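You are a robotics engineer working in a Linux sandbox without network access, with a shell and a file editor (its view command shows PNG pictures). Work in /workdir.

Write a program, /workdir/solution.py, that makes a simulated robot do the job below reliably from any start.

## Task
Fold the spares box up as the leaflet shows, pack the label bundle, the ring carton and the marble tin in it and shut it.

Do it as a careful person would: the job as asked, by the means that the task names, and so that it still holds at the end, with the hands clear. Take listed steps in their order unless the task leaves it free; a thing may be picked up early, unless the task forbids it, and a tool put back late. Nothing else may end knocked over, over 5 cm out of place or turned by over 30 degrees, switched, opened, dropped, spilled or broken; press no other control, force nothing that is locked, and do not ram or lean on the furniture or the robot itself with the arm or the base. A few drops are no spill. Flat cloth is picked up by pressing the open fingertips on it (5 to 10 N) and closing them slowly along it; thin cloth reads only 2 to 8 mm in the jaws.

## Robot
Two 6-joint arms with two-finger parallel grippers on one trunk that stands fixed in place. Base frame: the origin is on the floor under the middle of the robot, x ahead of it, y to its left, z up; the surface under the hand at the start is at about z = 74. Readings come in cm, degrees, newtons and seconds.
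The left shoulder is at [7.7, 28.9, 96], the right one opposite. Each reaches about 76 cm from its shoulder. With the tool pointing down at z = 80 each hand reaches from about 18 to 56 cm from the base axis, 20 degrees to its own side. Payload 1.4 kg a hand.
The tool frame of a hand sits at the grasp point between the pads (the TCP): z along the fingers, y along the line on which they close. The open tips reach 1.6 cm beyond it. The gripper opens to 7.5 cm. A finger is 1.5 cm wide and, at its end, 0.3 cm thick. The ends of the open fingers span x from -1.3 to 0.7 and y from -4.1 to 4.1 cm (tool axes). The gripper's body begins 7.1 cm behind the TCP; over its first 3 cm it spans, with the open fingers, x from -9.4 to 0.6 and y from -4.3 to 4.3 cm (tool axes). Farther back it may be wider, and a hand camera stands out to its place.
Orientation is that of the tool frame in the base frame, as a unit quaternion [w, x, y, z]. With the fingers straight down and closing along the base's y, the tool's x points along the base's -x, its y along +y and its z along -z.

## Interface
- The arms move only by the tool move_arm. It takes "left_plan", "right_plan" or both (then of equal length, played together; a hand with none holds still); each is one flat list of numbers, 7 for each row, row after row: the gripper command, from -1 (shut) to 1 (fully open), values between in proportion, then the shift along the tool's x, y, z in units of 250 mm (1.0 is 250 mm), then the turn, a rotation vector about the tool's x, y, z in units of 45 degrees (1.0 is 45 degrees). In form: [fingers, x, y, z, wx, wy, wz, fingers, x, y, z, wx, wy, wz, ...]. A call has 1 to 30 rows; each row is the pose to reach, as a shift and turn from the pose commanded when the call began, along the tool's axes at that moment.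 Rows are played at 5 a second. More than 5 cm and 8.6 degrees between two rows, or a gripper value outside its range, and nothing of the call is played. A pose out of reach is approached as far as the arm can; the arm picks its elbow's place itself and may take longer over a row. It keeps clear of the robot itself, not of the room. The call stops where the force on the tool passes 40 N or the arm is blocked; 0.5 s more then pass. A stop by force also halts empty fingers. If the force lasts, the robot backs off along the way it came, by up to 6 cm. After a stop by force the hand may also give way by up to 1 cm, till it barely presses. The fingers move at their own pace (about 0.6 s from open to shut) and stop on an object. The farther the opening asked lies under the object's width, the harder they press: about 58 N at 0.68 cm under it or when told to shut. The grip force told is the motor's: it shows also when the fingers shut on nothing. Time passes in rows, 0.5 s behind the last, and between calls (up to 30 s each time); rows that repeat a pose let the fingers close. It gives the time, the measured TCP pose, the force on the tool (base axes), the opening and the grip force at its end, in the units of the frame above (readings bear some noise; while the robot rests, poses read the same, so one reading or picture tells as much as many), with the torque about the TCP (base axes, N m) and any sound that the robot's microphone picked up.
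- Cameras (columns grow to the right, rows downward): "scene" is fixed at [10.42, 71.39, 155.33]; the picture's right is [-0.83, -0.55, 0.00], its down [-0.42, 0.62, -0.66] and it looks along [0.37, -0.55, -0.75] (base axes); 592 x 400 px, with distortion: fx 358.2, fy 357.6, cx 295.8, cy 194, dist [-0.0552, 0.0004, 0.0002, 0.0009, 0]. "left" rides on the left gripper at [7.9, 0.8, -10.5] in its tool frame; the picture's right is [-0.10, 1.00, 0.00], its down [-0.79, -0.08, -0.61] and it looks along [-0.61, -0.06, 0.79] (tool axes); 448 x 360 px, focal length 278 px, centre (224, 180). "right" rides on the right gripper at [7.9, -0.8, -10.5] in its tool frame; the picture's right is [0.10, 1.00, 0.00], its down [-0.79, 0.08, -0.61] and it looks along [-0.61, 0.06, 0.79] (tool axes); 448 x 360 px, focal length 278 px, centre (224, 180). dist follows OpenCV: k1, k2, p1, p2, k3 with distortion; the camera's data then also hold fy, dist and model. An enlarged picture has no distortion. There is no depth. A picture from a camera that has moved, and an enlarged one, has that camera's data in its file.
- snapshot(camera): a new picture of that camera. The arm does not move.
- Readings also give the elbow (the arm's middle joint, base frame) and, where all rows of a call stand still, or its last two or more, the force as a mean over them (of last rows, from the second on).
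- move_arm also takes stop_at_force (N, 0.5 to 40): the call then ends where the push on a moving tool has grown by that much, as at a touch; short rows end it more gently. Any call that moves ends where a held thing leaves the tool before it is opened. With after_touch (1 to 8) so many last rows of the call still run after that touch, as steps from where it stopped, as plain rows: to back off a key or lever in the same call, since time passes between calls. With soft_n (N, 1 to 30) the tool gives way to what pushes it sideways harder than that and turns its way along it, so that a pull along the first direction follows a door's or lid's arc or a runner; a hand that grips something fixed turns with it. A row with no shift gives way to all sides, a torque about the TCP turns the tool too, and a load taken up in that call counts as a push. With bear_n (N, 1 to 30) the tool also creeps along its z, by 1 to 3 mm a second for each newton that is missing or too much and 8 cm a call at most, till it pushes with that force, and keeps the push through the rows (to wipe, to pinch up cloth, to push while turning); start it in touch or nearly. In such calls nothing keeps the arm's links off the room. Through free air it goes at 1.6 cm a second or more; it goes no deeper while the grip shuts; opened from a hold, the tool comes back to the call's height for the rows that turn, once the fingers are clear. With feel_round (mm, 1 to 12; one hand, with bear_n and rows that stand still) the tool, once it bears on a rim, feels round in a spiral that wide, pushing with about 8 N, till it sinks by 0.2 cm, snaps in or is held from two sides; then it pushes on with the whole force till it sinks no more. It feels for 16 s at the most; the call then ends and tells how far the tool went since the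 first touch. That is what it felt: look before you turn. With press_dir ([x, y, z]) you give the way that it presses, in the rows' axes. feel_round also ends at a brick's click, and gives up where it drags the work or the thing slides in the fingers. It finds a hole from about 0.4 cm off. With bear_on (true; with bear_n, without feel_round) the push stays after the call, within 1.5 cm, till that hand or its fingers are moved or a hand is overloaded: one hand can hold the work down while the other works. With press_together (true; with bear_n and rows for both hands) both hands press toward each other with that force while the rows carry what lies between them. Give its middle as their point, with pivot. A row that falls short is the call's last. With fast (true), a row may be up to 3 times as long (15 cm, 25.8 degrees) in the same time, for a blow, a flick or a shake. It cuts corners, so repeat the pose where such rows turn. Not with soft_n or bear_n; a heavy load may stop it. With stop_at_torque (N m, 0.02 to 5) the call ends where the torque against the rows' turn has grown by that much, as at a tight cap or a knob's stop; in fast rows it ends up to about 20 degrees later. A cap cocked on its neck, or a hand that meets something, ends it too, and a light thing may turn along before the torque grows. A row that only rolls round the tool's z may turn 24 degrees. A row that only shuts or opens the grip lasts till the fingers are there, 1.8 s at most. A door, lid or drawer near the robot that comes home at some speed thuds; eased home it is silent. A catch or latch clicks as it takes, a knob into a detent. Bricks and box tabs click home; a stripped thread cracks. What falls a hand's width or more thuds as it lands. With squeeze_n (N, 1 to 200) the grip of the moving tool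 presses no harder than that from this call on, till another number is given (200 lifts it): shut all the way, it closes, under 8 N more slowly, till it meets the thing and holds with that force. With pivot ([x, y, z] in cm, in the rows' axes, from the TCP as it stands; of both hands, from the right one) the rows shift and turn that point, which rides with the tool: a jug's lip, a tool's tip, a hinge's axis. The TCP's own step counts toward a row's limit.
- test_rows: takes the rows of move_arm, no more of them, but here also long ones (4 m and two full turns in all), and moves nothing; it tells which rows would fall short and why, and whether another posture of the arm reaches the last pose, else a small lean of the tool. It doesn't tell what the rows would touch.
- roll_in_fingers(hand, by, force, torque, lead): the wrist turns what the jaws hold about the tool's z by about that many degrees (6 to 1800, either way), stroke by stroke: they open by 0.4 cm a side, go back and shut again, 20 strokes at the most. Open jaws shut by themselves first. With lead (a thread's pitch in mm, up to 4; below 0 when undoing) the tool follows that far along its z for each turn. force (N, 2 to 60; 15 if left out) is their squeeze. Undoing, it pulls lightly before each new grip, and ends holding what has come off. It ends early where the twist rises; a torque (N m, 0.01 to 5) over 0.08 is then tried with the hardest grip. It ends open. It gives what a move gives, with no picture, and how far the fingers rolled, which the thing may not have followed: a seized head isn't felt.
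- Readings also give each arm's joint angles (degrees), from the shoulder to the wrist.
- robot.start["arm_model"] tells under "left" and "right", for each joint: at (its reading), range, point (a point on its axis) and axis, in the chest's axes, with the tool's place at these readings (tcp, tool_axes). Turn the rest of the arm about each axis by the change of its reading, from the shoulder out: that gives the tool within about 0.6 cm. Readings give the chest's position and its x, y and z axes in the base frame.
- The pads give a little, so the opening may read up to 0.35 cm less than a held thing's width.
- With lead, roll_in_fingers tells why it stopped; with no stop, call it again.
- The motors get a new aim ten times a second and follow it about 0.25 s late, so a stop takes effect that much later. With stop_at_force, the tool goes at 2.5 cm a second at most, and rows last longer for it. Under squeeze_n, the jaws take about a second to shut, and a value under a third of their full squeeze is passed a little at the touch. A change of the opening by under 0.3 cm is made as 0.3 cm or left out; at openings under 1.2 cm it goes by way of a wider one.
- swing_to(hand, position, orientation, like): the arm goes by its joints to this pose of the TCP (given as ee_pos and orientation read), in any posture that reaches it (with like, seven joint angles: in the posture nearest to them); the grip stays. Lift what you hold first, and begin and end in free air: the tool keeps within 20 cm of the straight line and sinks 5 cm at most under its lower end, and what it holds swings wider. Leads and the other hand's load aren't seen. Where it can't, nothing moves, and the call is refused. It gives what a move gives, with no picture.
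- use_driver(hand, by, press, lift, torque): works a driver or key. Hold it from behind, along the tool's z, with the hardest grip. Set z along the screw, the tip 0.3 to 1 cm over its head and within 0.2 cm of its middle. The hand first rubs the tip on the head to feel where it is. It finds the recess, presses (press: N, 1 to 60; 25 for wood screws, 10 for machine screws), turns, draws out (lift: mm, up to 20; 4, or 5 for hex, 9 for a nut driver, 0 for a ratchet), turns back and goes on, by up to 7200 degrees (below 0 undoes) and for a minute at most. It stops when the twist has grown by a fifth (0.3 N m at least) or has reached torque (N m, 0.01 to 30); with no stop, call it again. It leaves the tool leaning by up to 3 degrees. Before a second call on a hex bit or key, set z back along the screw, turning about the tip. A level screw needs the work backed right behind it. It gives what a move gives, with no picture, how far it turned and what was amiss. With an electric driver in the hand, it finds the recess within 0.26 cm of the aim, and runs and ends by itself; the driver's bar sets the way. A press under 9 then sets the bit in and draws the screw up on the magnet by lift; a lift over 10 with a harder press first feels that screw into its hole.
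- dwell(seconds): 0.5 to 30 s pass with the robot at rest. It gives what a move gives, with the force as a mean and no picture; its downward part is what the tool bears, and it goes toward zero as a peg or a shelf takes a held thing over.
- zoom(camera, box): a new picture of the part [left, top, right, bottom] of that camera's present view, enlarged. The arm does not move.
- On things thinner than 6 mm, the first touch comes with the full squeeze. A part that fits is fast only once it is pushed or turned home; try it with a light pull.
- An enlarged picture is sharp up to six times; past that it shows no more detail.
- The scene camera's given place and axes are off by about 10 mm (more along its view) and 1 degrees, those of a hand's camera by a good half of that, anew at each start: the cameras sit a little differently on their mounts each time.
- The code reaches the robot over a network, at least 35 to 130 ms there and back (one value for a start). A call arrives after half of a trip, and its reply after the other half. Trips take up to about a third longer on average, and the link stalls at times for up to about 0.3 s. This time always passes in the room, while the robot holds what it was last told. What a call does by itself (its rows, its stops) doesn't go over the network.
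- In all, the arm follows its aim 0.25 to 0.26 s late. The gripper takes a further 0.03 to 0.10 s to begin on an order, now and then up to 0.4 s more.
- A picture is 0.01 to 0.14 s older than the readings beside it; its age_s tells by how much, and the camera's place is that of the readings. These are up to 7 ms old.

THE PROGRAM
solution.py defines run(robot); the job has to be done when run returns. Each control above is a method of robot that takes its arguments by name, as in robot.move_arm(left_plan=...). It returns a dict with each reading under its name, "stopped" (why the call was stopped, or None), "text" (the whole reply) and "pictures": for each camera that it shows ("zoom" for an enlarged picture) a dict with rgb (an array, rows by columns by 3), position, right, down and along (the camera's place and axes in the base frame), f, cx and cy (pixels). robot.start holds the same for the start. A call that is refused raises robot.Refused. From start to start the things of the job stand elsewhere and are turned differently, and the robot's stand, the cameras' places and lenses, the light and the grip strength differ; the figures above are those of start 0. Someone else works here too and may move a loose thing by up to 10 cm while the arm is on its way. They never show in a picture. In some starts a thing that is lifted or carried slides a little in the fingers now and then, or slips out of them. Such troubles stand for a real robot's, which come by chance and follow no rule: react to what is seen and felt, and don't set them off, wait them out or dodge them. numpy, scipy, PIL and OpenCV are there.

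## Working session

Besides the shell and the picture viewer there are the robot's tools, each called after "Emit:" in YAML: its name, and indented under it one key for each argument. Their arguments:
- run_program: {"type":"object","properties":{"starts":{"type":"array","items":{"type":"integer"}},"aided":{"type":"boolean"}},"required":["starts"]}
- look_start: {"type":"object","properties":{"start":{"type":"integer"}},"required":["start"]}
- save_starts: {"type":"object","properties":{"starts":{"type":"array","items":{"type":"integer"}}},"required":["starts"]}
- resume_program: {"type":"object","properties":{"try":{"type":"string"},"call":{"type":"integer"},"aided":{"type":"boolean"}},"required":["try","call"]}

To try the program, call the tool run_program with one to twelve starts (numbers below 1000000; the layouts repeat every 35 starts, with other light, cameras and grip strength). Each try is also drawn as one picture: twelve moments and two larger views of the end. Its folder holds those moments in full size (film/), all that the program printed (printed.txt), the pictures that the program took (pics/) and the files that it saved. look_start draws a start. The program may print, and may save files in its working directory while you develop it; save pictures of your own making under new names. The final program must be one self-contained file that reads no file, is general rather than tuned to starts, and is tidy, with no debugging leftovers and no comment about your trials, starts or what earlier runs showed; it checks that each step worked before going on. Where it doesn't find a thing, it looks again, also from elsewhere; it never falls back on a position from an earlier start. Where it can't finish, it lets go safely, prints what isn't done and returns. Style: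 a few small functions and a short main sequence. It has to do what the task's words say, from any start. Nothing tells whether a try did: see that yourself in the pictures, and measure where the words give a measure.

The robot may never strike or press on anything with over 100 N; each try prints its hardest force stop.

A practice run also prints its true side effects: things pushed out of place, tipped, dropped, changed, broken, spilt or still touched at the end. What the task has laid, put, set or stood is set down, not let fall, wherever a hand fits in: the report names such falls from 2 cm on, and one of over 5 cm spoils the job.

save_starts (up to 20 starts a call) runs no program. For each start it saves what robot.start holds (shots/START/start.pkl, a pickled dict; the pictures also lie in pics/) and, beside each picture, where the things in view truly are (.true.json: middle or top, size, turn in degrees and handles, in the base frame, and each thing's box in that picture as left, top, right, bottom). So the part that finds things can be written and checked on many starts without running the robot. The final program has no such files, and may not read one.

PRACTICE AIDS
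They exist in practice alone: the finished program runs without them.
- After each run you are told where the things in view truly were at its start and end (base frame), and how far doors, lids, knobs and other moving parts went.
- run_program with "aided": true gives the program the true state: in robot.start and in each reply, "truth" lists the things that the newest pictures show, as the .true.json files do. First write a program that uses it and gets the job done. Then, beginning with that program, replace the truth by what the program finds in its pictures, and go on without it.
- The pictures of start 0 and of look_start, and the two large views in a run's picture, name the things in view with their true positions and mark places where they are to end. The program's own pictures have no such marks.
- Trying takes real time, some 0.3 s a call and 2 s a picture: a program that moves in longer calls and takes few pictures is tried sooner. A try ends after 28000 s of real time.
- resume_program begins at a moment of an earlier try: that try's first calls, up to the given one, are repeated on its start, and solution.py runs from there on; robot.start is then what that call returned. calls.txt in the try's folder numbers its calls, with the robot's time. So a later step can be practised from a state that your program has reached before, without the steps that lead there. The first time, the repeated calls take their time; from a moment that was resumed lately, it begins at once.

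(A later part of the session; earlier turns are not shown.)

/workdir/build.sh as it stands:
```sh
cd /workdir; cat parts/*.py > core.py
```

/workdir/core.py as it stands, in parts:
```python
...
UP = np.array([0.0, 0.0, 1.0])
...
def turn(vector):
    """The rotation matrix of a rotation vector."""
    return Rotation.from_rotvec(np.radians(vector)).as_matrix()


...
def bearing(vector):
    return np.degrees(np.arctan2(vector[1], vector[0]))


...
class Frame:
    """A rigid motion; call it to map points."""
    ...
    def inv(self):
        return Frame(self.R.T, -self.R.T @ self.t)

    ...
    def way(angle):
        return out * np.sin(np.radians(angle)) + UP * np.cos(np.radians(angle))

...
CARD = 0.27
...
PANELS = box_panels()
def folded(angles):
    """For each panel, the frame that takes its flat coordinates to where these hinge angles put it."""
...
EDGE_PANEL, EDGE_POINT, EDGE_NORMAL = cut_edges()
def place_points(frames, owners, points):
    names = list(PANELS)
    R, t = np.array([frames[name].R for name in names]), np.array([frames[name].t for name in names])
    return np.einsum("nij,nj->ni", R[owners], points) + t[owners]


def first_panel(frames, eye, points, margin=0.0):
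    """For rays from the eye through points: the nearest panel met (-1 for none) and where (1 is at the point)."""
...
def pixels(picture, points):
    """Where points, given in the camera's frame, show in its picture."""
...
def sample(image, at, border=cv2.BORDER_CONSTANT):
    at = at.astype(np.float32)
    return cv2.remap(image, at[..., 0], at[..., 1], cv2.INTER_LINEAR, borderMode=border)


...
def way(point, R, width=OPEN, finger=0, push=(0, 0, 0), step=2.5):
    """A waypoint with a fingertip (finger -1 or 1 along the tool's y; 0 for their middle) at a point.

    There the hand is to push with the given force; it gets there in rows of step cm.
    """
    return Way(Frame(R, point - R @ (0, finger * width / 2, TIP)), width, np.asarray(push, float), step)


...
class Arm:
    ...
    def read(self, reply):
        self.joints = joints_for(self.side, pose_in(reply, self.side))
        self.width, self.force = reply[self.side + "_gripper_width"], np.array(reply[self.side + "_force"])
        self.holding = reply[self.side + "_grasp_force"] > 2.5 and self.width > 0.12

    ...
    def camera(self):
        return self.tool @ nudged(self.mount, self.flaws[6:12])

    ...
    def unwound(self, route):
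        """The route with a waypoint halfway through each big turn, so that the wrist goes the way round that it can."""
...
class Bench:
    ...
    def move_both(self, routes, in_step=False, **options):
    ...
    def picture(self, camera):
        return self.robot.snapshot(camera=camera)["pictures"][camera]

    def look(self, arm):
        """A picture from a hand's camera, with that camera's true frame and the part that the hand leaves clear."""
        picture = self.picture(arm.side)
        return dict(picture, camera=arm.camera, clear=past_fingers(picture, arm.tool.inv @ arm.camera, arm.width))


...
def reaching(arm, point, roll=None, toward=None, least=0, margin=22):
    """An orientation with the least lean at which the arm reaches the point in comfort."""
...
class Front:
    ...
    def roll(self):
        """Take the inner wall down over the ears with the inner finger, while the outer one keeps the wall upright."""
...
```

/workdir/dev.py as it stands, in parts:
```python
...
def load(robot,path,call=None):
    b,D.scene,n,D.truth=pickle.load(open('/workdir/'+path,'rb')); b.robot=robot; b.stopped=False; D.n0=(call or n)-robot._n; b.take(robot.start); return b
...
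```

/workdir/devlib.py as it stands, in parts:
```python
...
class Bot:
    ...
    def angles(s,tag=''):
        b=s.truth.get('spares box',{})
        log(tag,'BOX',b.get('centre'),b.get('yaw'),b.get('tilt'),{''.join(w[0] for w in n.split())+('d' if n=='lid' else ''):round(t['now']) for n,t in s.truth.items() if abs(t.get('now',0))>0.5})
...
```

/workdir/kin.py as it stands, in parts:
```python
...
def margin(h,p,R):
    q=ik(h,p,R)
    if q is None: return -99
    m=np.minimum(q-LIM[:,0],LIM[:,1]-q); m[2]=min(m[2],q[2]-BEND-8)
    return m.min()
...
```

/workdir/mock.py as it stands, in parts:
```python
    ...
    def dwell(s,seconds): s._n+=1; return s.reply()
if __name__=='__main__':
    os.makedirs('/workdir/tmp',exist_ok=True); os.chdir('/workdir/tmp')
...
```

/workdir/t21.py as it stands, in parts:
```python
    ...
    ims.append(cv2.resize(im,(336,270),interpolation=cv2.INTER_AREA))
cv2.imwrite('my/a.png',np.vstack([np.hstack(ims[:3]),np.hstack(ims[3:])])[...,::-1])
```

```bash
cd /workdir; cat parts/2_vis.py
```

```text
# ---------------------------------------------------------------- the box's shape

CARD = 0.27
Panel = namedtuple("Panel", "parent hinge axis corners")


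def both(corners):
    """Complete the corners of a panel that is symmetric about the box's middle line."""
    return corners + [(-x, y) for x, y in reversed(corners)]


def box_panels():
    """The blank's panels in flat box coordinates, each after its parent; -1 is the near side."""
    panels = {
        "floor": Panel(None, (0, 0), (1, 0), both([(10.15, -7.9), (10.15, 7.9)])),
        "front": Panel("floor", (0, -7.9), (-1, 0), both([(10.2, -13.23), (10.2, -7.9)])),
        "top": Panel("front", (0, -13.23), (-1, 0), both([(9.95, -13.92), (9.95, -13.23)])),
        "inner": Panel("top", (0, -13.92), (-1, 0), both(
            [(3.9, -19.1), (4.1, -19.4), (7.1, -19.4), (7.3, -19.1), (9.7, -19.1), (9.93, -13.92)])),
        "back": Panel("floor", (0, 7.9), (1, 0), both([(10.1, 7.9), (10.1, 13.19)])),
        "lid": Panel("back", (0, 13.19), (1, 0), both([(9.7, 13.19), (9.7, 27.92)])),
        "flap": Panel("lid", (0, 27.92), (1, 0), both([(9.3, 27.92), (8.3, 32.35)])),
    }
    ear = [(10.4, 7.57), (15.3, 7.57), (15.3, 11.5), (14.3, 13.45), (10.4, 13.45)]
    wing = [(9.7, 13.7), (11.3, 14.6), (12.8, 16.3), (14.15, 18.6), (14.15, 25.4), (9.7, 27.2)]
    for s in (-1, 1):
        side = [(10.15, -7.57), (15.45, -7.57), (15.45, 7.57), (10.15, 7.57)]
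        panels["side", s] = Panel("floor", (s * 10.15, 0), (0, -s), [(s * x, y) for x, y in side][::s])
        panels["wing", s] = Panel("lid", (s * 9.7, 0), (0, -s), [(s * x, y) for x, y in wing][::s])
        for e in (-1, 1):
            panels["ear", s, e] = Panel(("side", s), (0, e * 7.57), (e, 0), [(s * x, e * y) for x, y in ear][::s * e])
    return panels


PANELS = box_panels()


def folded(angles):
    """For each panel, the frame that takes its flat coordinates to where these hinge angles put it."""
    frames = {None: Frame()}
    for name, panel in PANELS.items():
        R, pivot = turn(angles.get(name, 0) * np.array([*panel.axis, 0.0])), np.array([*panel.hinge, CARD / 2])
        frames[name] = frames[panel.parent] @ Frame(R, pivot - R @ pivot)
    return frames


def within(points, corners, margin=0.0):
    """Which flat points lie in a panel, taken as convex and grown by a margin."""
    hull = cv2.convexHull(np.float32(corners))[:, 0]
    sides = np.roll(hull, -1, axis=0) - hull
    outward = np.c_[sides[:, 1], -sides[:, 0]] / np.linalg.norm(sides, axis=1)[:, None]
    return np.all(points[:, :2] @ outward.T - (hull * outward).sum(1) < margin, axis=1)


def cut_edges(step=0.5):
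    """Points along the blank's cut edges: their panels' numbers, flat places and outward normals."""
    found = []
    for number, (name, panel) in enumerate(PANELS.items()):
        corners = np.array(panel.corners)
        for a, b in zip(corners, np.roll(corners, -1, axis=0)):
            length = np.linalg.norm(b - a)
            count, normal = round(length / step), np.array([b[1] - a[1], a[0] - b[0]]) / length
            found += [(number, *(a + (b - a) * (k + 0.5) / count), 0, *normal, 0) for k in range(count if length > 0.5 else 0)]
    found = np.array(found)
    beyond = found[:, 1:4] + 0.05 * found[:, 4:]
    found = found[~np.any([within(beyond, panel.corners) & (found[:, 0] != number)
                           for number, panel in enumerate(PANELS.values())], axis=0)]
    return found[:, 0].astype(int), found[:, 1:4] + CARD / 2 * UP, found[:, 4:]


EDGE_PANEL, EDGE_POINT, EDGE_NORMAL = cut_edges()


def place_points(frames, owners, points):
    names = list(PANELS)
    R, t = np.array([frames[name].R for name in names]), np.array([frames[name].t for name in names])
    return np.einsum("nij,nj->ni", R[owners], points) + t[owners]


def first_panel(frames, eye, points, margin=0.0):
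    """For rays from the eye through points: the nearest panel met (-1 for none) and where (1 is at the point)."""
    nearest, depth = np.full(len(points), -1), np.full(len(points), np.inf)
    for number, (name, panel) in enumerate(PANELS.items()):
        start, rays = frames[name].inv(eye), (points - eye) @ frames[name].R
        share = (CARD / 2 - start[2]) / np.where(abs(rays[:, 2]) < 1e-6, 1e-6, rays[:, 2])
        met = (share > 0) & (share < depth) & within(start + share[:, None] * rays, panel.corners, margin)
        nearest[met], depth[met] = number, share[met]
    return nearest, depth


# ---------------------------------------------------------------- pictures

def stated_camera(picture):
    return Frame(np.column_stack([picture["right"], picture["down"], picture["along"]]), picture["position"])


def pixels(picture, points):
    """Where points, given in the camera's frame, show in its picture."""
    x, y = (points[..., k] / np.maximum(points[..., 2], 0.1) for k in (0, 1))
    if "dist" in picture:
        k1, k2, p1, p2, k3 = picture["dist"]
        r = np.minimum(x * x + y * y, 2)
        gain = 1 + r * (k1 + r * (k2 + r * k3))
        x, y = x * gain + 2 * p1 * x * y + p2 * (r + 2 * x * x), y * gain + p1 * (r + 2 * y * y) + 2 * p2 * x * y
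    return np.stack([picture["f"] * x + picture["cx"], picture.get("fy", picture["f"]) * y + picture["cy"]], -1)


def sample(image, at, border=cv2.BORDER_CONSTANT):
    at = at.astype(np.float32)
    return cv2.remap(image, at[..., 0], at[..., 1], cv2.INTER_LINEAR, borderMode=border)


def brightness(picture):
    """The picture's log brightness, less its greyness, so that the card stands out from whatever lies behind it."""
    rgb = cv2.GaussianBlur(picture["rgb"].astype(np.float32), (0, 0), 0.8)
    return np.log(np.maximum(rgb[..., 0] + 0.5 * rgb[..., 1] - 0.8 * rgb[..., 2], 0) + 8)


def brown_parts(picture):
    """Where the picture is brown, as card and table are, and not grey, as the robot is."""
    rgb = cv2.GaussianBlur(picture["rgb"].astype(np.float32), (0, 0), 0.8) + 4
    return cv2.erode(np.float32((rgb[..., 0] - rgb[..., 2]) / (rgb[..., 0] + rgb[..., 2]) > 0.13), np.ones((3, 3)))


FINGER_HULL = np.array([(x, y, z) for x, z, thick in ((0.7, 1.7, 0.5), (-1.3, 1.7, 0.5), (0.7, -5.5, 2.5), (-9.6, -5.5, 2.5))
                        for y in (0, thick)])


def past_fingers(picture, mount, width):
    """Where a hand's picture isn't taken up by the hand itself."""
    clear = np.ones(picture["rgb"].shape[:2], np.float32)
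    clear[int(0.75 * len(clear)):] = 0
    for s in (-1, 1):
        corners = pixels(picture, mount.inv((FINGER_HULL + (0, width / 2, 0)) * (1, s, 1)))
        cv2.fillConvexPoly(clear, cv2.convexHull(np.int32(corners)), 0)
    return cv2.erode(clear, np.ones((11, 11)))


def slopes(light, usable, blur, floor):
    """The direction in which the brightness grows, weakened where it hardly changes."""
    slope = np.dstack(np.gradient(cv2.GaussianBlur(light, (0, 0), blur)))
    return (slope * (usable / (np.linalg.norm(slope, axis=-1) + floor))[..., None]).astype(np.float32)


def rim(frames, eye):
    """The cut edges that the eye sees against the table: their panels, flat points and flat outward normals."""
    eyes = np.array([frames[name].inv(eye) for name in PANELS])[EDGE_PANEL] - EDGE_POINT
    facing = np.sign(eyes[:, 2]) * np.where((eyes * EDGE_NORMAL).sum(1) > 0, -1, 1)
    points = EDGE_POINT + np.outer(facing, UP) * CARD / 2
    free = first_panel(frames, eye, place_points(frames, EDGE_PANEL, EDGE_POINT + 0.45 * EDGE_NORMAL))[0] < 0
    return EDGE_PANEL[free], points[free], EDGE_NORMAL[free]


def search_blank(picture, camera):
    """The place of the flat blank that fits the picture best, and how well (0 to 1)."""
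    scale, half = 1.5, 57
    x, y = np.meshgrid(np.arange(-10, 100, 1 / scale), np.arange(-45, 75, 1 / scale), indexing="ij")
    at = pixels(picture, camera.inv(np.dstack([x, y, np.full_like(x, TABLE)])))
    slope = slopes(sample(brightness(picture), at, cv2.BORDER_REPLICATE), sample(brown_parts(picture), at), 0.8, 0.06)
    _, points, normals = rim(folded({}), 100 * UP)
    found = []
    for yaw in range(-180, 180, 3):
        stencil, R = np.zeros((2 * half + 1, 2 * half + 1, 2), np.float32), turn(yaw * UP)
        cells = np.round(points @ R.T * scale).astype(int) + half
        np.add.at(stencil, (cells[:, 0], cells[:, 1]), -(normals @ R.T)[:, :2])
        score = sum(cv2.filter2D(slope[..., k], -1, stencil[..., k], borderType=cv2.BORDER_CONSTANT) for k in (0, 1))
        found.append((score.max() / len(points), x.flat[score.argmax()], y.flat[score.argmax()], yaw))
    score, *place = max(found)
    return on_table(*place), score


def nudged(frame, change):
    return Frame(turn(change[3:6]) @ frame.R, frame.t + change[:3])


def in_picture(picture, camera, frames, edges):
    """Pixels of edge points and the outward normals there."""
    owners, points, normals = edges
    at, on, out = (pixels(picture, camera.inv(place_points(frames, owners, points + 0.1 * shift)))
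                   for shift in (0, np.cross(UP, normals), normals))
    across = (on - at)[:, ::-1] * (1, -1)
    across /= np.linalg.norm(across, axis=1, keepdims=True) + 1e-9
    return at, across * np.sign(((out - at) * across).sum(1))[:, None]


def edge_offsets(light, clear, at, across, reach):
    """How far along each normal the picture falls from bright to dark, and where it clearly does."""
    steps = np.arange(-reach - 2, reach + 2.1, 0.5)
    lines = at[:, None] + steps[:, None] * across[:, None]
    values, usable, steps = sample(light, lines), sample(clear, lines) > 0.9, steps[2:-2]
    fall = np.where(usable[:, :-4] & usable[:, 4:], values[:, :-4] - values[:, 4:], 0)
    best = (fall * (1 - 0.5 * (steps / (reach + 1)) ** 2))[:, 1:-1].argmax(1) + 1
    a, b, c = (fall[np.arange(len(best)), best + k] for k in (-1, 0, 1))
    return steps[best] + 0.25 * np.clip((a - c) / np.minimum(a - 2 * b + c, -1e-6), -2, 2), (b > 0.07) & (a > 0) & (c > 0)


def aim_camera(picture, camera, sweep=10):
    """Turn a roughly known camera (box frame) till the flat blank's outline lies on the picture's edges."""
    slope = slopes(brightness(picture), picture["clear"], 3, 0.02)[..., ::-1].copy()
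    frames = folded({})
    edges = [part[::2] for part in rim(frames, camera.t)]
    swings = [(i, j) for i in range(-sweep, sweep + 1) for j in range(-sweep, sweep + 1)]
    found = []
    for twist in range(-8, 9, 2):
        R = camera.R @ turn([(i, j, twist) for i, j in swings])
        across = in_picture(picture, Frame(camera.R @ turn(twist * UP), camera.t), frames, edges)[1]
        score = -(sample(slope, pixels(picture, (edges[1] - camera.t) @ R)) * across).sum((1, 2))
        found.append((score.max(), R[score.argmax()]))
    return Frame(max(found, key=lambda item: item[0])[1], camera.t)


def fit_edges(picture, model, spread, reaches):
    """Fit the numbers that model turns into (camera in the box frame, panel frames) to the picture's edges.

    They are expected near zero, within spread. Gives them, their information matrix and the matched points' panels.
    """
    light, x, prior = brightness(picture), np.zeros(len(spread)), np.diag(1.0 / np.square(spread))
    for reach in reaches:
        camera, frames = model(x)
        edges = rim(frames, camera.t)
        at, across = in_picture(picture, camera, frames, edges)
        offset, clear = edge_offsets(light, picture["clear"], at, across, reach)
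        owners, points, target, across = edges[0][clear], edges[1][clear], ((at * across).sum(1) + offset)[clear], across[clear]

        def miss(x):
            camera, frames = model(x)
            return (pixels(picture, camera.inv(place_points(frames, owners, points))) * across).sum(1) - target

        error = miss(x)
        slope = np.array([(miss(x + 0.01 * step) - error) / 0.01 for step in np.eye(len(x))]).T
        change = np.zeros(len(x))
        for _ in range(5):
            weight = 0.25 / (1 + ((error + slope @ change) / (reach / 3)) ** 2) ** 2
            information = (slope.T * weight) @ slope
            change = -np.linalg.solve(information + prior, (slope.T * weight) @ error + prior @ x)
        x = x + change
    return x, information, owners[abs(miss(x)) < 1.5]


def fingertip_pixels(pictures):
    """Where the two open fingertips show: they stay grey while the brown ground behind them changes."""
    rgb = np.array([picture["rgb"] for picture in pictures], np.float32)
    tint = cv2.GaussianBlur(np.percentile(rgb[..., 0] - rgb[..., 2], 70, axis=0), (0, 0), 0.7)
    tips = []
    for columns in (slice(85, 205), slice(240, 360)):
        part = tint[95:215, columns]
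        grey = part < (np.median(part[:15]) + np.percentile(part, 3)) / 2.4
        labels = cv2.connectedComponents(grey.astype(np.uint8))[1]
        rows, cols = np.nonzero(labels == np.bincount(labels[-1][labels[-1] > 0]).argmax())
        tips.append((cols[rows < rows.min() + 5].mean() + columns.start, rows.min() + 95))
    return np.array(tips)
```

```bash
cd /workdir; cat > t23.py <<'EOF'
import sys,pickle,glob,numpy as np,cv2; sys.path.insert(0,'/workdir')
from core import *
# collect survey pairs
out=[]
for d in sorted(glob.glob('runs/09[89]*')+glob.glob('runs/1*')):
    try: P=pickle.load(open(d+'/pics.pkl','rb'))
    except Exception as e: continue
    S=[p for p in P if 'true' in p]; i=0; prev=None
    groups={}
    for p in S: groups.setdefault(id(p['true'][0]),[]).append(p)
    for g in groups.values():
        t=g[-1]['truth'].get('spares box',{})
        out.append(dict(run=d[5:],n=g[-1]['n'],pics=[p['pic'] for p in g],true=g[0]['true'],prior=(g[0]['box'],g[0]['angles']),tilt=t.get('tilt',0)))
pickle.dump(out,open('my/surveys.pkl','wb'))
import collections; print(len(out),collections.Counter(o['run'] for o in out))
EOF
python3 t23.py
```

```text
108 Counter({'098_start2': 17, '098_start1': 16, '098_start6': 16, '098_start0': 15, '098_start4': 15, '105_start12': 9, '103_start12': 5, '099_start4': 4, '108_start12': 3, '104_start12': 2, '106_start12': 2, '098_start7': 1, '100_start4': 1, '102_start12': 1, '107_start12': 1})
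```

```bash
cd /workdir; cat > t24.py <<'EOF'
import sys,pickle,numpy as np,cv2; sys.path.insert(0,'/workdir')
from core import *
S=pickle.load(open('my/surveys.pkl','rb'))
def draw(p,box,angles,col=(255,0,255),im=None):
    im=p['rgb'][...,::-1].copy() if im is None else im
    fr=folded(angles); cam=box.inv@p['camera']
    X=place_points(fr,EDGE_PANEL,EDGE_POINT); vis=first_panel(fr,cam.t,X,-0.05)[1]>0.97
    for u,v in pixels(p,cam.inv(X[vis])):
        if abs(u)<1e4 and abs(v)<1e4: cv2.circle(im,(int(u+.5),int(v+.5)),0,col,-1)
    return im
if __name__=='__main__':
    ims=[]
    for i in map(int,sys.argv[1:]):
        s=S[i]
        for p in s['pics']:
            im=draw(p,*s['true'])[:280]; cv2.putText(im,str(i),(3,14),0,.5,(0,255,0)); ims.append(im)
    while len(ims)%4: ims.append(0*ims[0])
    cv2.imwrite('my/a.png',np.vstack([np.hstack(ims[k:k+4]) for k in range(0,len(ims),4)]))
EOF
python3 - <<'EOF'
import sys,pickle; sys.path.insert(0,'/workdir')
from core import *
S=pickle.load(open('/workdir/my/surveys.pkl','rb'))
for i,s in enumerate(S):
    if s['run'] in ('098_start1','108_start12','105_start12','103_start12'): print(i,s['run'][:3],s['n'],{(k if isinstance(k,str) else ''.join(map(str,k))):round(v) for k,v in s['true'][1].items() if abs(v-s['prior'][1].get(k,0))>5},end=' | ')
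EOF
python3 t24.py 17 19 23 24 25 90
```

```text
15 098 55 {} | 16 098 62 {} | 17 098 103 {} | 18 098 110 {} | 19 098 130 {'ear-1-1': -11, 'side-1': 83, 'ear-11': -11} | 20 098 150 {'side1': 81} | 21 098 163 {} | 22 098 174 {'side-1': 72, 'ear-11': 90} | 23 098 185 {'side1': 73, 'ear11': 91} | 24 098 195 {'ear-1-1': 83, 'side-1': 79} | 25 098 205 {'side1': 84, 'ear1-1': 87} | 26 098 222 {'top': 25, 'front': 36} | 27 098 236 {'top': 58, 'front': 21} | 28 098 256 {'inner': 117, 'ear-1-1': 88, 'top': 1, 'side-1': 90, 'front': 70, 'side1': 90} | 29 098 264 {'inner': 72, 'ear-1-1': 83, 'top': 31, 'side-1': 83, 'front': 50, 'side1': 84} | 30 098 281 {'inner': 104, 'ear-1-1': 109, 'back': 6, 'top': 11, 'front': 60, 'ear1-1': 102, 'ear-11': 72} | 86 103 221 {'wing-1': 16} | 87 103 235 {'wing-1': 44} | 88 103 246 {'wing1': 11} | 89 103 260 {'wing1': 99} | 90 103 281 {'flap': 59} | 93 105 249 {'wing-1': 92} | 94 105 256 {} | 95 105 267 {'wing1': 18} | 96 105 283 {'wing1': 101} | 97 105 311 {'flap': 70} | 98 105 322 {} | 99 105 333 {} | 100 105 344 {} | 101 105 355 {} | 105 108 317 {'wing-1': 92, 'wing1': 101, 'flap': 70} | 106 108 331 {'back': 32} | 107 108 356 {'back': 88, 'lid': 94, 'flap': 85} | 
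```

View /workdir/my/a.png

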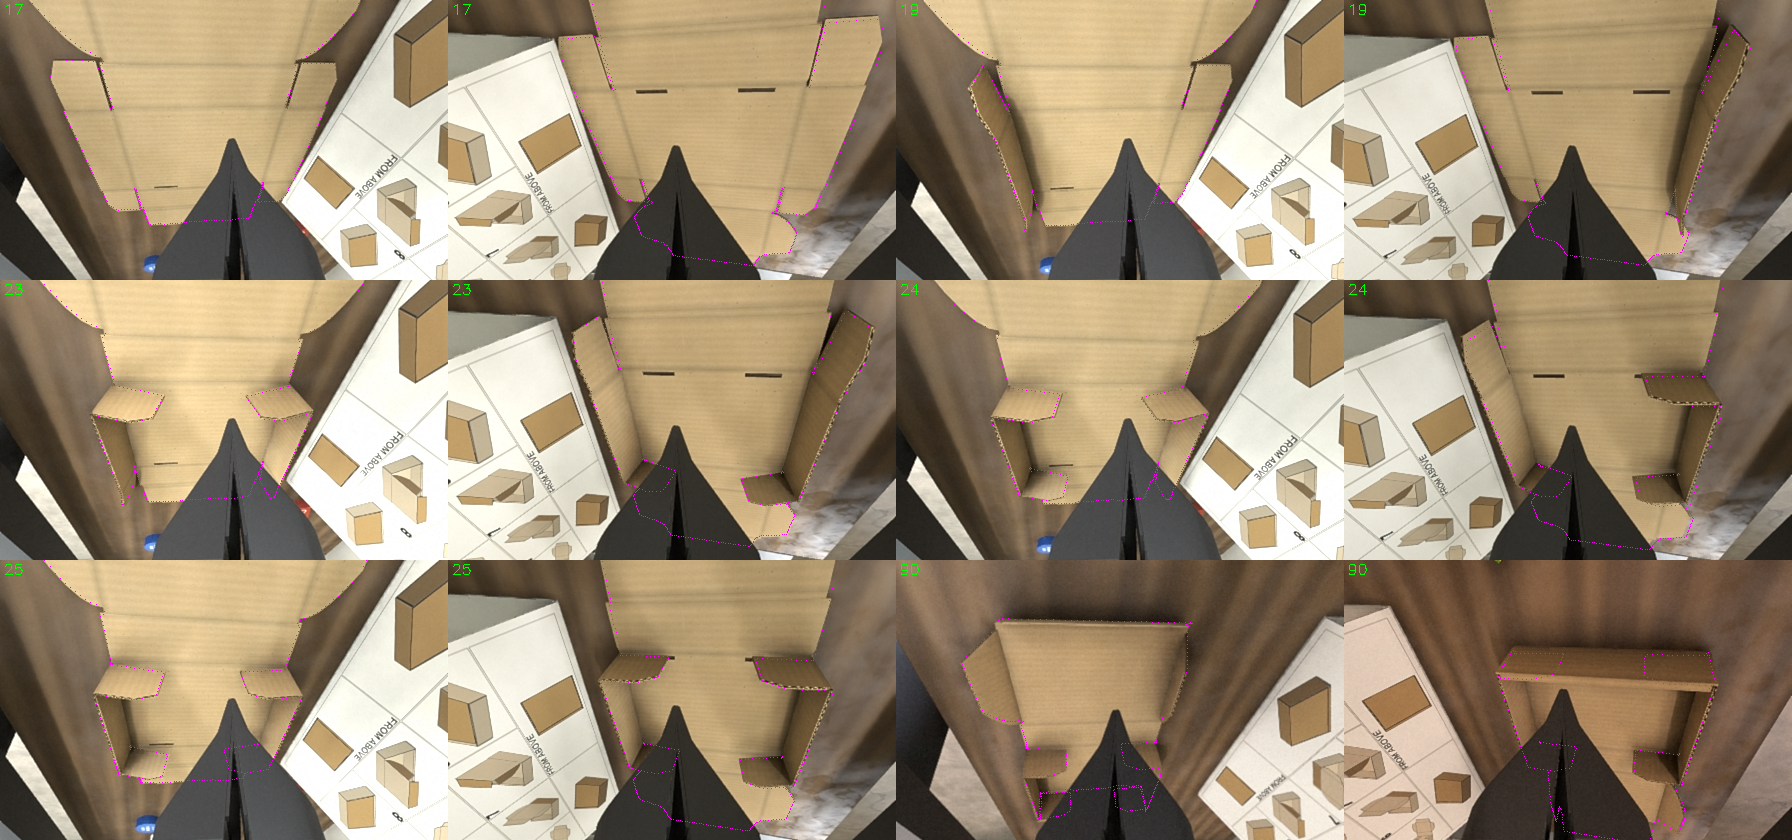

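```bash
cd /workdir; cp -r parts my/parts_c11; python3 - <<'EOF'
p='/workdir/parts/2_vis.py'; s=open(p).read()
old=s[s.index("def folded(angles):"):s.index("# ---------------------------------------------------------------- pictures")]
new='''def folded(angles):
    """For each panel, the frame that takes its flat coordinates to where these hinge angles put it."""
    frames = {None: Frame()}
    turns = turn([angles.get(name, 0) * np.array([*panel.axis, 0.0]) for name, panel in PANELS.items()])
    for (name, panel), R in zip(PANELS.items(), turns):
        pivot = np.array([*panel.hinge, CARD / 2])
        frames[name] = frames[panel.parent] @ Frame(R, pivot - R @ pivot)
    return np.array([frames[name].R for name in PANELS]), np.array([frames[name].t for name in PANELS])


def bounds(corners):
    """The eight lines (outward normal, offset) that bound a panel, taken as convex."""
    hull = cv2.convexHull(np.float32(corners))[:, 0]
    sides = np.roll(hull, -1, axis=0) - hull
    outward = np.c_[sides[:, 1], -sides[:, 0]] / np.linalg.norm(sides, axis=1)[:, None]
    return np.resize(np.c_[outward, (hull * outward).sum(1)], (8, 3)).T


BOUNDS = np.array([bounds(panel.corners) for panel in PANELS.values()])


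def within(points, margin=0.0):
    """For each panel, which flat points lie in it when it is grown by a margin."""
    return (points[..., :2] @ BOUNDS[:, :2] - BOUNDS[:, 2:]).max(-1) < margin


def panel_edges(step=0.5):
    """Points along the cut edges and creases: their panel, the panel beyond (-1 for none), flat place and outward normal."""
    found = []
    for number, panel in enumerate(PANELS.values()):
        corners = np.array(panel.corners)
        for a, b in zip(corners, np.roll(corners, -1, axis=0)):
            length = np.linalg.norm(b - a)
            count, normal = round(length / step), np.array([b[1] - a[1], a[0] - b[0]]) / length
            found += [(number, *(a + (b - a) * (k + 0.5) / count), CARD / 2, *normal, 0) for k in range(count if length > 0.5 else 0)]
    owners, points, normals = np.array(found)[:, 0].astype(int), np.array(found)[:, 1:4], np.array(found)[:, 4:]
    beyond = within(points + 0.05 * normals) & (np.arange(len(PANELS))[:, None] != owners)
    beyond = np.where(beyond.any(0), beyond.argmax(0), -1)
    return [part[beyond < owners] for part in (owners, beyond, points, normals)]


EDGE_PANEL, EDGE_BEYOND, EDGE_POINT, EDGE_NORMAL = panel_edges()


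def place_points(frames, owners, points):
    return np.einsum("nij,nj->ni", frames[0][owners], points) + frames[1][owners]


def from_panels(frames, point):
    """A point of the box frame in each panel's flat coordinates."""
    return np.einsum("pji,pj->pi", frames[0], point - frames[1])


def card_depth(frames, eye, points, margin=0.0):
    """Where rays from the eye through points first meet the card: 1 is at the point, infinity nowhere."""
    start, rays = from_panels(frames, eye)[:, None], (points - eye) @ frames[0]
    share = (CARD / 2 - start[..., 2]) / np.where(abs(rays[..., 2]) < 1e-6, 1e-6, rays[..., 2])
    return np.where((share > 0) & within(start + share[..., None] * rays, margin), share, np.inf).min(0)


'''
s=s.replace(old,new)
old=s[s.index("    eyes = np.array([frames[name].inv(eye)"):s.index("def search_blank")]
new='''    eyes = from_panels(frames, eye)[EDGE_PANEL] - EDGE_POINT
    facing = np.sign(eyes[:, 2]) * np.where((eyes * EDGE_NORMAL).sum(1) > 0, -1, 1)
    points = EDGE_POINT + np.outer(facing, UP) * CARD / 2
    free = np.isinf(card_depth(frames, eye, place_points(frames, EDGE_PANEL, EDGE_POINT + 0.45 * EDGE_NORMAL)))
    return EDGE_PANEL[free], points[free], EDGE_NORMAL[free]


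'''
s=s.replace(old,new)
open(p,'w').write(s)
open('/workdir/parts/4z_survey.py','w').write('''# ---------------------------------------------------------------- measuring the half-folded box

class View:
    """A hand's picture as maps of how strong its edges are and which way they run, blurred more and less."""

    def __init__(self, picture):
        light = np.log(cv2.GaussianBlur(picture["rgb"].astype(np.float32), (0, 0), 0.9) + 12)
        down, across = np.gradient(light, axis=(0, 1))
        doubled = ((across + 1j * down) ** 2).mean(-1)
        doubled *= picture["clear"] / (abs(doubled) + 0.035 ** 2)
        self.picture, self.camera = picture, picture["camera"]
        self.maps = {blur: cv2.GaussianBlur(np.float32(np.dstack([doubled.real, doubled.imag])), (0, 0), blur) * max(1, blur / 2)
                     for blur in (1.2, 4)}

    def expected_edges(self, box, angles, frames):
        """Short pieces (from, to; box frame) of the edges that this view should show, and their weights."""
        eye = box.inv(self.camera.t)
        points, ahead = (place_points(frames, EDGE_PANEL, EDGE_POINT + k * np.cross(UP, EDGE_NORMAL)) for k in (0, 0.5))
        inside, bends = from_panels(frames, eye)[:, 2] > 0, np.array([angles.get(name, 0) for name in PANELS])
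        creases = np.interp(bends[EDGE_PANEL], (15, 45), (0, 1)) * np.where(inside[EDGE_PANEL] & inside[EDGE_BEYOND], 0, 1)
        weights = np.where(EDGE_BEYOND < 0, 1, creases) * (card_depth(frames, eye, points, -0.1) > 0.993)
        return points[weights > 0], ahead[weights > 0], weights[weights > 0]

    def support(self, edges, R, t, blur):
        """How many pixels of these edges the picture shows, for each place (R, t) of the box."""
        R, t = self.camera.R.T @ R, self.camera.inv(t)
        at, ahead = (pixels(self.picture, part @ R.swapaxes(-1, -2) + t[:, None]) for part in edges[:2])
        run, seen = (ahead - at) @ (1, 1j), sample(self.maps[blur], at) @ (1, 1j)
        return (-(seen * run.conj() ** 2).real / (abs(run) + 1e-9)) @ edges[2]


class Fit:
    """A guess at the box's place and hinge angles, to be improved against views of it."""

    def __init__(self, views, box, angles):
        self.views, self.box, self.angles = views, box, dict(angles)

    def score(self, angles, blur, places=None):
        frames, places = folded(angles), places or (self.box.R[None], self.box.t[None])
        return sum(view.support(view.expected_edges(self.box, angles, frames), *places, blur) for view in self.views)

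    def shift(self, reach, twist, count, blur):
        grid = np.stack(np.meshgrid(*[np.linspace(-1, 1, count)] * 2, np.linspace(-1, 1, count // 2 | 1)), -1).reshape(-1, 3)
        R, t = turn(np.outer(twist * grid[:, 2], UP)) @ self.box.R, self.box.t + grid * (reach, reach, 0)
        best = np.argmax(self.score(self.angles, blur, (R, t)) * (1 - 0.1 * (blur > 2) * np.linalg.norm(grid, axis=1)))
        self.box = Frame(R[best], t[best])

    def aim(self):
        """Let each camera turn a little, as its place is known only roughly."""
        swings = np.array([(i, j, 0) for i in range(-4, 5) for j in range(-4, 5)]) * 0.3
        for view in self.views:
            edges, stated = view.expected_edges(self.box, self.angles, folded(self.angles)), view.picture["camera"]
            view.camera, turns = stated, stated.R @ turn(swings) @ stated.R.T
            scores = view.support(edges, turns @ self.box.R, turns @ (self.box.t - stated.t) + stated.t, 1.2)
            view.camera = Frame(turns[np.argmax(scores * (1 - 0.1 * (swings ** 2).sum(1)))].T @ stated.R, stated.t)

    def bend(self, name, changes, blur, counter=None):
        """Try these changes of a hinge's angle; with counter, the next hinge goes the other way."""
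        guesses = [{**self.angles, name: self.angles.get(name, 0) + change,
                    **({counter: self.angles.get(counter, 0) - change} if counter else {})} for change in changes]
        guesses = [guess for guess in guesses if all(-30 < angle < 140 for angle in guess.values())]
        self.angles = max(guesses, key=lambda guess: self.score(guess, blur)[0] - 0.15 * min(20, abs(guess[name] - self.angles.get(name, 0))))

    def improve(self, worked, loose, reach):
        self.shift(reach, 2.5 * reach, int(3.4 * reach) | 1, 4)
        self.shift(0.6, 2, 7, 1.2)
        for name in worked:
            self.bend(name, np.arange(-120, 121, 4), 4)
        for changes, blur in ((np.arange(-15, 16, 3), 4), (np.arange(-4, 4.1, 1), 1.2)):
            for name in loose:
                self.bend(name, changes, blur)
                if name in CHAINS and name in worked:
                    self.bend(name, 2 * changes, blur, CHAINS[name])
            self.shift(0.45, 1, 7, 1.2)
            self.aim()
        return self.score(self.angles, 1.2)[0]


CHAINS = {"front": "top", "top": "inner", "back": "lid"}


def measure_box(bench, pictures, expected):
    """Update the box's place and hinge angles; the hinges in expected have been worked on and may stand anyhow."""
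    loose = [name for name in PANELS if name in expected or (abs(bench.angles.get(name, 0)) > 3 and name not in bench.locked)]
    fits = [Fit([View(picture) for picture in pictures], bench.box, {**bench.angles, **guess}) for guess in ({}, expected)[:1 + bool(expected)]]
    scores = [fit.improve(expected, loose, 4) for fit in fits]
    best = fits[int(np.argmax(scores))]
    bench.box, bench.angles = best.box, best.angles
    return best


def look_down(bench, arm, y):
    """The waypoint from which a hand's camera looks down on the box, from beyond its own end."""
    point, s = bench.box(0, y, 17), 1 if arm.side == "left" else -1
    return way(point, reaching(arm, point, bench.box.yaw + 180 - 80 * s, bearing(bench.box(6, y - 10 * s, 0) - point) if s > 0 else None, 16), 0, step=3)


def survey(bench, y=18, expected={}):
    """Look at the box with both hands' cameras, and update its place and hinge angles."""
    views = {bench.left: y, bench.right: -14} if y else {bench.right: -14}
    bench.move_both({arm: arm.unwound([look_down(bench, arm, y)]) for arm, y in views.items()})
    measure_box(bench, [bench.look(arm) for arm in views], expected)


''')
EOF
sh build.sh
sed -i 's/vis=first_panel(fr,cam.t,X,-0.05)\[1\]>0.97/vis=card_depth(fr,cam.t,X,-0.1)>0.993/' t24.py
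cat > t25.py <<'EOF'
import sys,pickle,time,numpy as np,cv2; sys.path.insert(0,'/workdir')
from core import *; from t24 import draw
from multiprocessing import Pool
cv2.setNumThreads(1)
S=pickle.load(open('my/surveys.pkl','rb'))
def nm(k): return k if isinstance(k,str) else k[0][0]+''.join('-+'[v>0] for v in k[1:])
class B: pass
def one(i):
    s=S[i]; (tb,ta),(pb,pa)=s['true'],s['prior']
    if s['tilt'] or np.linalg.norm(tb.t-pb.t)>4: return None
    ch=[k for k in ta if abs(ta[k]-pa.get(k,0))>13]
    if len(ch)>3 or len([k for k in ch if k[0]=='wing'])>1: pa=dict(ta); ch=[]
    ex={}
    for k in ch:
        if k[0]=='side': ex.update({k:84,('ear',k[1],1):0,('ear',k[1],-1):0})
        elif k[0]=='ear': ex[k]=87
        elif k[0]=='wing': ex[k]=18 if pa.get(k,0)<8 else 95
        elif k=='flap': ex[k]=55 if pa.get('back',0)<20 else 86
        elif k in('back','lid'): ex.update({'back':33,'lid':0} if pa.get('back',0)<20 else {'back':88,'lid':93})
        else: ex.update({'front':36,'top':25,'inner':0} if pa.get('front',0)<15 else {'front':21,'top':58,'inner':6} if pa.get('top',0)<36 else {'front':90,'top':88,'inner':92})
    b=B(); b.box=pb; b.angles=dict(pa); b.locked=set(k for k in ta if k in('front','top','inner') or k[0]=='side' or k[0]=='ear' and k[2]<0) if pa.get('inner',0)>85 and pa.get('top',0)>80 else set()
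    t=time.time(); f=measure_box(b,s['pics'],ex); t=time.time()-t
    e=tb.inv(b.box.t)[:2]; ye=b.box.yaw-tb.yaw
    d={k:b.angles.get(k,0)-ta[k] for k in ta}
    return i,e,ye,d,ex,t,f
if __name__=='__main__':
    ids=list(map(int,sys.argv[1:])) or range(len(S))
    R=[r for r in Pool(2).map(one,ids,1) if r]; ims=[]
    for i,e,ye,d,ex,t,f in R:
        bad=' '.join('%s%s %.0f(%+.0f)'%('*'*(k in ex),nm(k),S[i]['true'][1][k],v) for k,v in d.items() if abs(v)>4.5)
        if bad or np.linalg.norm(e)>.55 or abs(ye)>1.6 or len(ids)<9: print(i,S[i]['run'],'%.1f %.1f %.1f'%(*e,ye),bad)
        if len(ids)<9:
            for v in f.views:
                im=draw(dict(v.picture,camera=v.camera),f.box,f.angles)[:280]; cv2.putText(im,str(i),(3,14),0,.5,(0,255,0)); ims.append(im)
    print(len(R),'time %.1f'%np.mean([r[5] for r in R]),'pos rms',np.sqrt(np.mean([np.r_[r[1],r[2]]**2 for r in R],0)).round(2))
    print(*['%s %+.1f/%.1f'%(nm(k),np.median(v),np.median(np.abs(v-np.median(v)))*1.5) for k in R[0][3] if len(v:=np.array([r[3][k] for r in R if k in r[4] and k in r[3]]))>1],sep=' | ')
    if ims:
        while len(ims)%4: ims.append(0*ims[0])
        cv2.imwrite('my/a.png',np.vstack([np.hstack(ims[k:k+4]) for k in range(0,len(ims),4)]))
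EOF
OMP_NUM_THREADS=1 python3 t25.py
```

```text
2 098_start0 0.3 0.1 0.3 *s- 84(+23) *e-+ -13(+12) *e-- -13(+12)
4 098_start0 0.6 0.1 0.0 *e++ -7(+7) *s+ 81(+36) *e+- -7(+7)
8 098_start0 0.2 0.3 -0.0 *e-- 84(-98)
10 098_start0 0.2 0.4 0.0 *front 36(-9) *top 27(+19) *inner 2(-8) e+- 86(-5)
11 098_start0 0.3 -0.1 -1.0 e-+ 90(-5) *top 58(-13) *inner 6(+127)
19 098_start1 0.1 -0.2 0.3 *e-- -11(+10) *s- 83(+31)
20 098_start1 0.4 -0.1 0.0 *s+ 81(-25) *e++ -4(+5) *e+- -4(+9)
23 098_start1 0.2 -0.0 1.0 e-+ 89(-5)
24 098_start1 0.3 -0.1 0.0 e-+ 89(-5)
25 098_start1 0.1 -0.0 0.0 s+ 84(-28) e++ 91(-17) *e+- 87(-86)
26 098_start1 0.2 -0.1 1.0 *inner 3(-18) *top 25(+19)
27 098_start1 0.2 -0.0 0.0 *inner 7(+122) *top 58(-6)
29 098_start1 -0.3 1.3 -0.3 e-- 83(+8) *top 31(+26) s- 83(+6) *front 50(-21) e+- 87(+7) e-+ 89(+9)
33 098_start2 0.4 -0.1 -1.0 s- 5(-5)
34 098_start2 0.3 -0.2 -0.7 *e-+ -11(+10) *s- 83(+24)
36 098_start2 0.4 0.2 0.0 *s+ 81(+38)
39 098_start2 0.3 -0.1 -1.0 *e++ 92(-89)
41 098_start2 0.5 -0.0 0.0 *e+- 88(-90)
43 098_start2 0.2 -0.1 -1.0 *inner 7(+121) *top 58(-5)
45 098_start2 0.1 -0.0 -1.0 e-- 82(+5) inner 70(-10) top 24(+17)
49 098_start4 0.1 -0.2 0.0 s- 5(-5)
51 098_start4 0.1 -0.3 0.3 *e-+ -23(+22) *s- 85(+23)
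52 098_start4 0.1 -0.1 -0.8 s- 85(+19)
53 098_start4 0.2 -0.4 0.0 *s+ 81(-99) *e+- -5(+6)
55 098_start4 0.2 -0.1 0.0 e-- -23(-5)
59 098_start4 0.3 -0.2 0.0 *e+- 87(-90)
60 098_start4 0.1 0.1 0.0 *top 24(-35) *inner 2(+36)
61 098_start4 0.1 -0.1 0.0 *inner 6(+120)
65 098_start6 -0.0 -0.3 0.3 *s- 83(+25) *e-+ -11(+10)
72 098_start6 0.1 -0.0 0.0 *e-- 83(-86)
74 098_start6 0.1 -0.4 0.0 *inner 2(-23) *top 25(+21)
75 098_start6 -0.0 -0.1 0.0 *inner 6(+120) e++ 88(-5)
80 099_start4 0.1 -0.1 0.0 *front 0(+12) *top 39(-18)
81 099_start4 0.2 -0.1 0.0 *top 24(+65) *inner 1(+95)
82 099_start4 0.2 -0.1 0.0 top 24(+5)
84 100_start4 0.1 0.1 0.0 *front 36(-5) *top 26(+22) *inner 3(-16)
85 102_start12 0.1 -0.3 0.0 w- 9(-8)
87 103_start12 0.3 -0.3 0.0 *w- 44(+60)
88 103_start12 0.6 0.1 0.0 w- 44(-6) w+ 11(-10)
89 103_start12 0.3 -0.3 1.0 *w+ 99(+18)
92 104_start12 0.1 -0.3 0.0 *w- 92(+14)
93 105_start12 -0.3 -0.4 0.0 *w- 92(+15)
94 105_start12 -0.0 -0.3 -0.4 w- 92(+13) e++ 88(-19)
95 105_start12 -0.0 -0.2 0.0 w- 92(+14)
96 105_start12 0.2 -0.5 0.0 w- 92(+14) *w+ 101(+17)
97 105_start12 0.1 -0.2 -0.3 w- 92(+12) w+ 101(+16)
98 105_start12 -0.3 -0.5 1.0 w- 92(+17) w+ 101(+16)
99 105_start12 0.2 -0.3 1.0 w- 92(+17) w+ 101(+15)
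100 105_start12 0.1 -0.4 1.0 w- 92(+16) w+ 101(+17)
101 105_start12 0.2 -0.5 1.0 w- 92(+15) w+ 101(+17)
102 106_start12 0.1 -0.3 1.0 w- 92(+14)
103 106_start12 0.2 0.6 1.0 e-+ 92(-7) w- 92(+17) w+ 101(+16) flap 70(+7)
104 107_start12 0.1 -0.3 1.0 w- 92(+15) w+ 101(+13)
105 108_start12 0.1 -0.3 1.0 w- 92(+14) w+ 101(+5)
106 108_start12 0.1 -0.1 0.0 w- 92(+7) w+ 101(-16)
107 108_start12 -0.3 -0.1 0.0 e-+ 92(-8) w- 92(-17) e++ 90(-6) w+ 101(+7) *flap 85(+38)
98 time 1.0 pos rms [0.22 0.25 0.52]
s- +23.8/1.2 | e-+ +1.4/7.7 | back -0.3/1.0 | e-- +0.5/2.7 | front -2.1/3.3 | w- +13.9/15.5 | top -0.9/27.3 | lid -0.3/0.3 | e++ +2.1/3.9 | w+ +16.9/1.2 | s+ -0.3/54.3 | flap +2.3/5.7 | inner +18.8/59.2 | e+- +0.8/8.7
```

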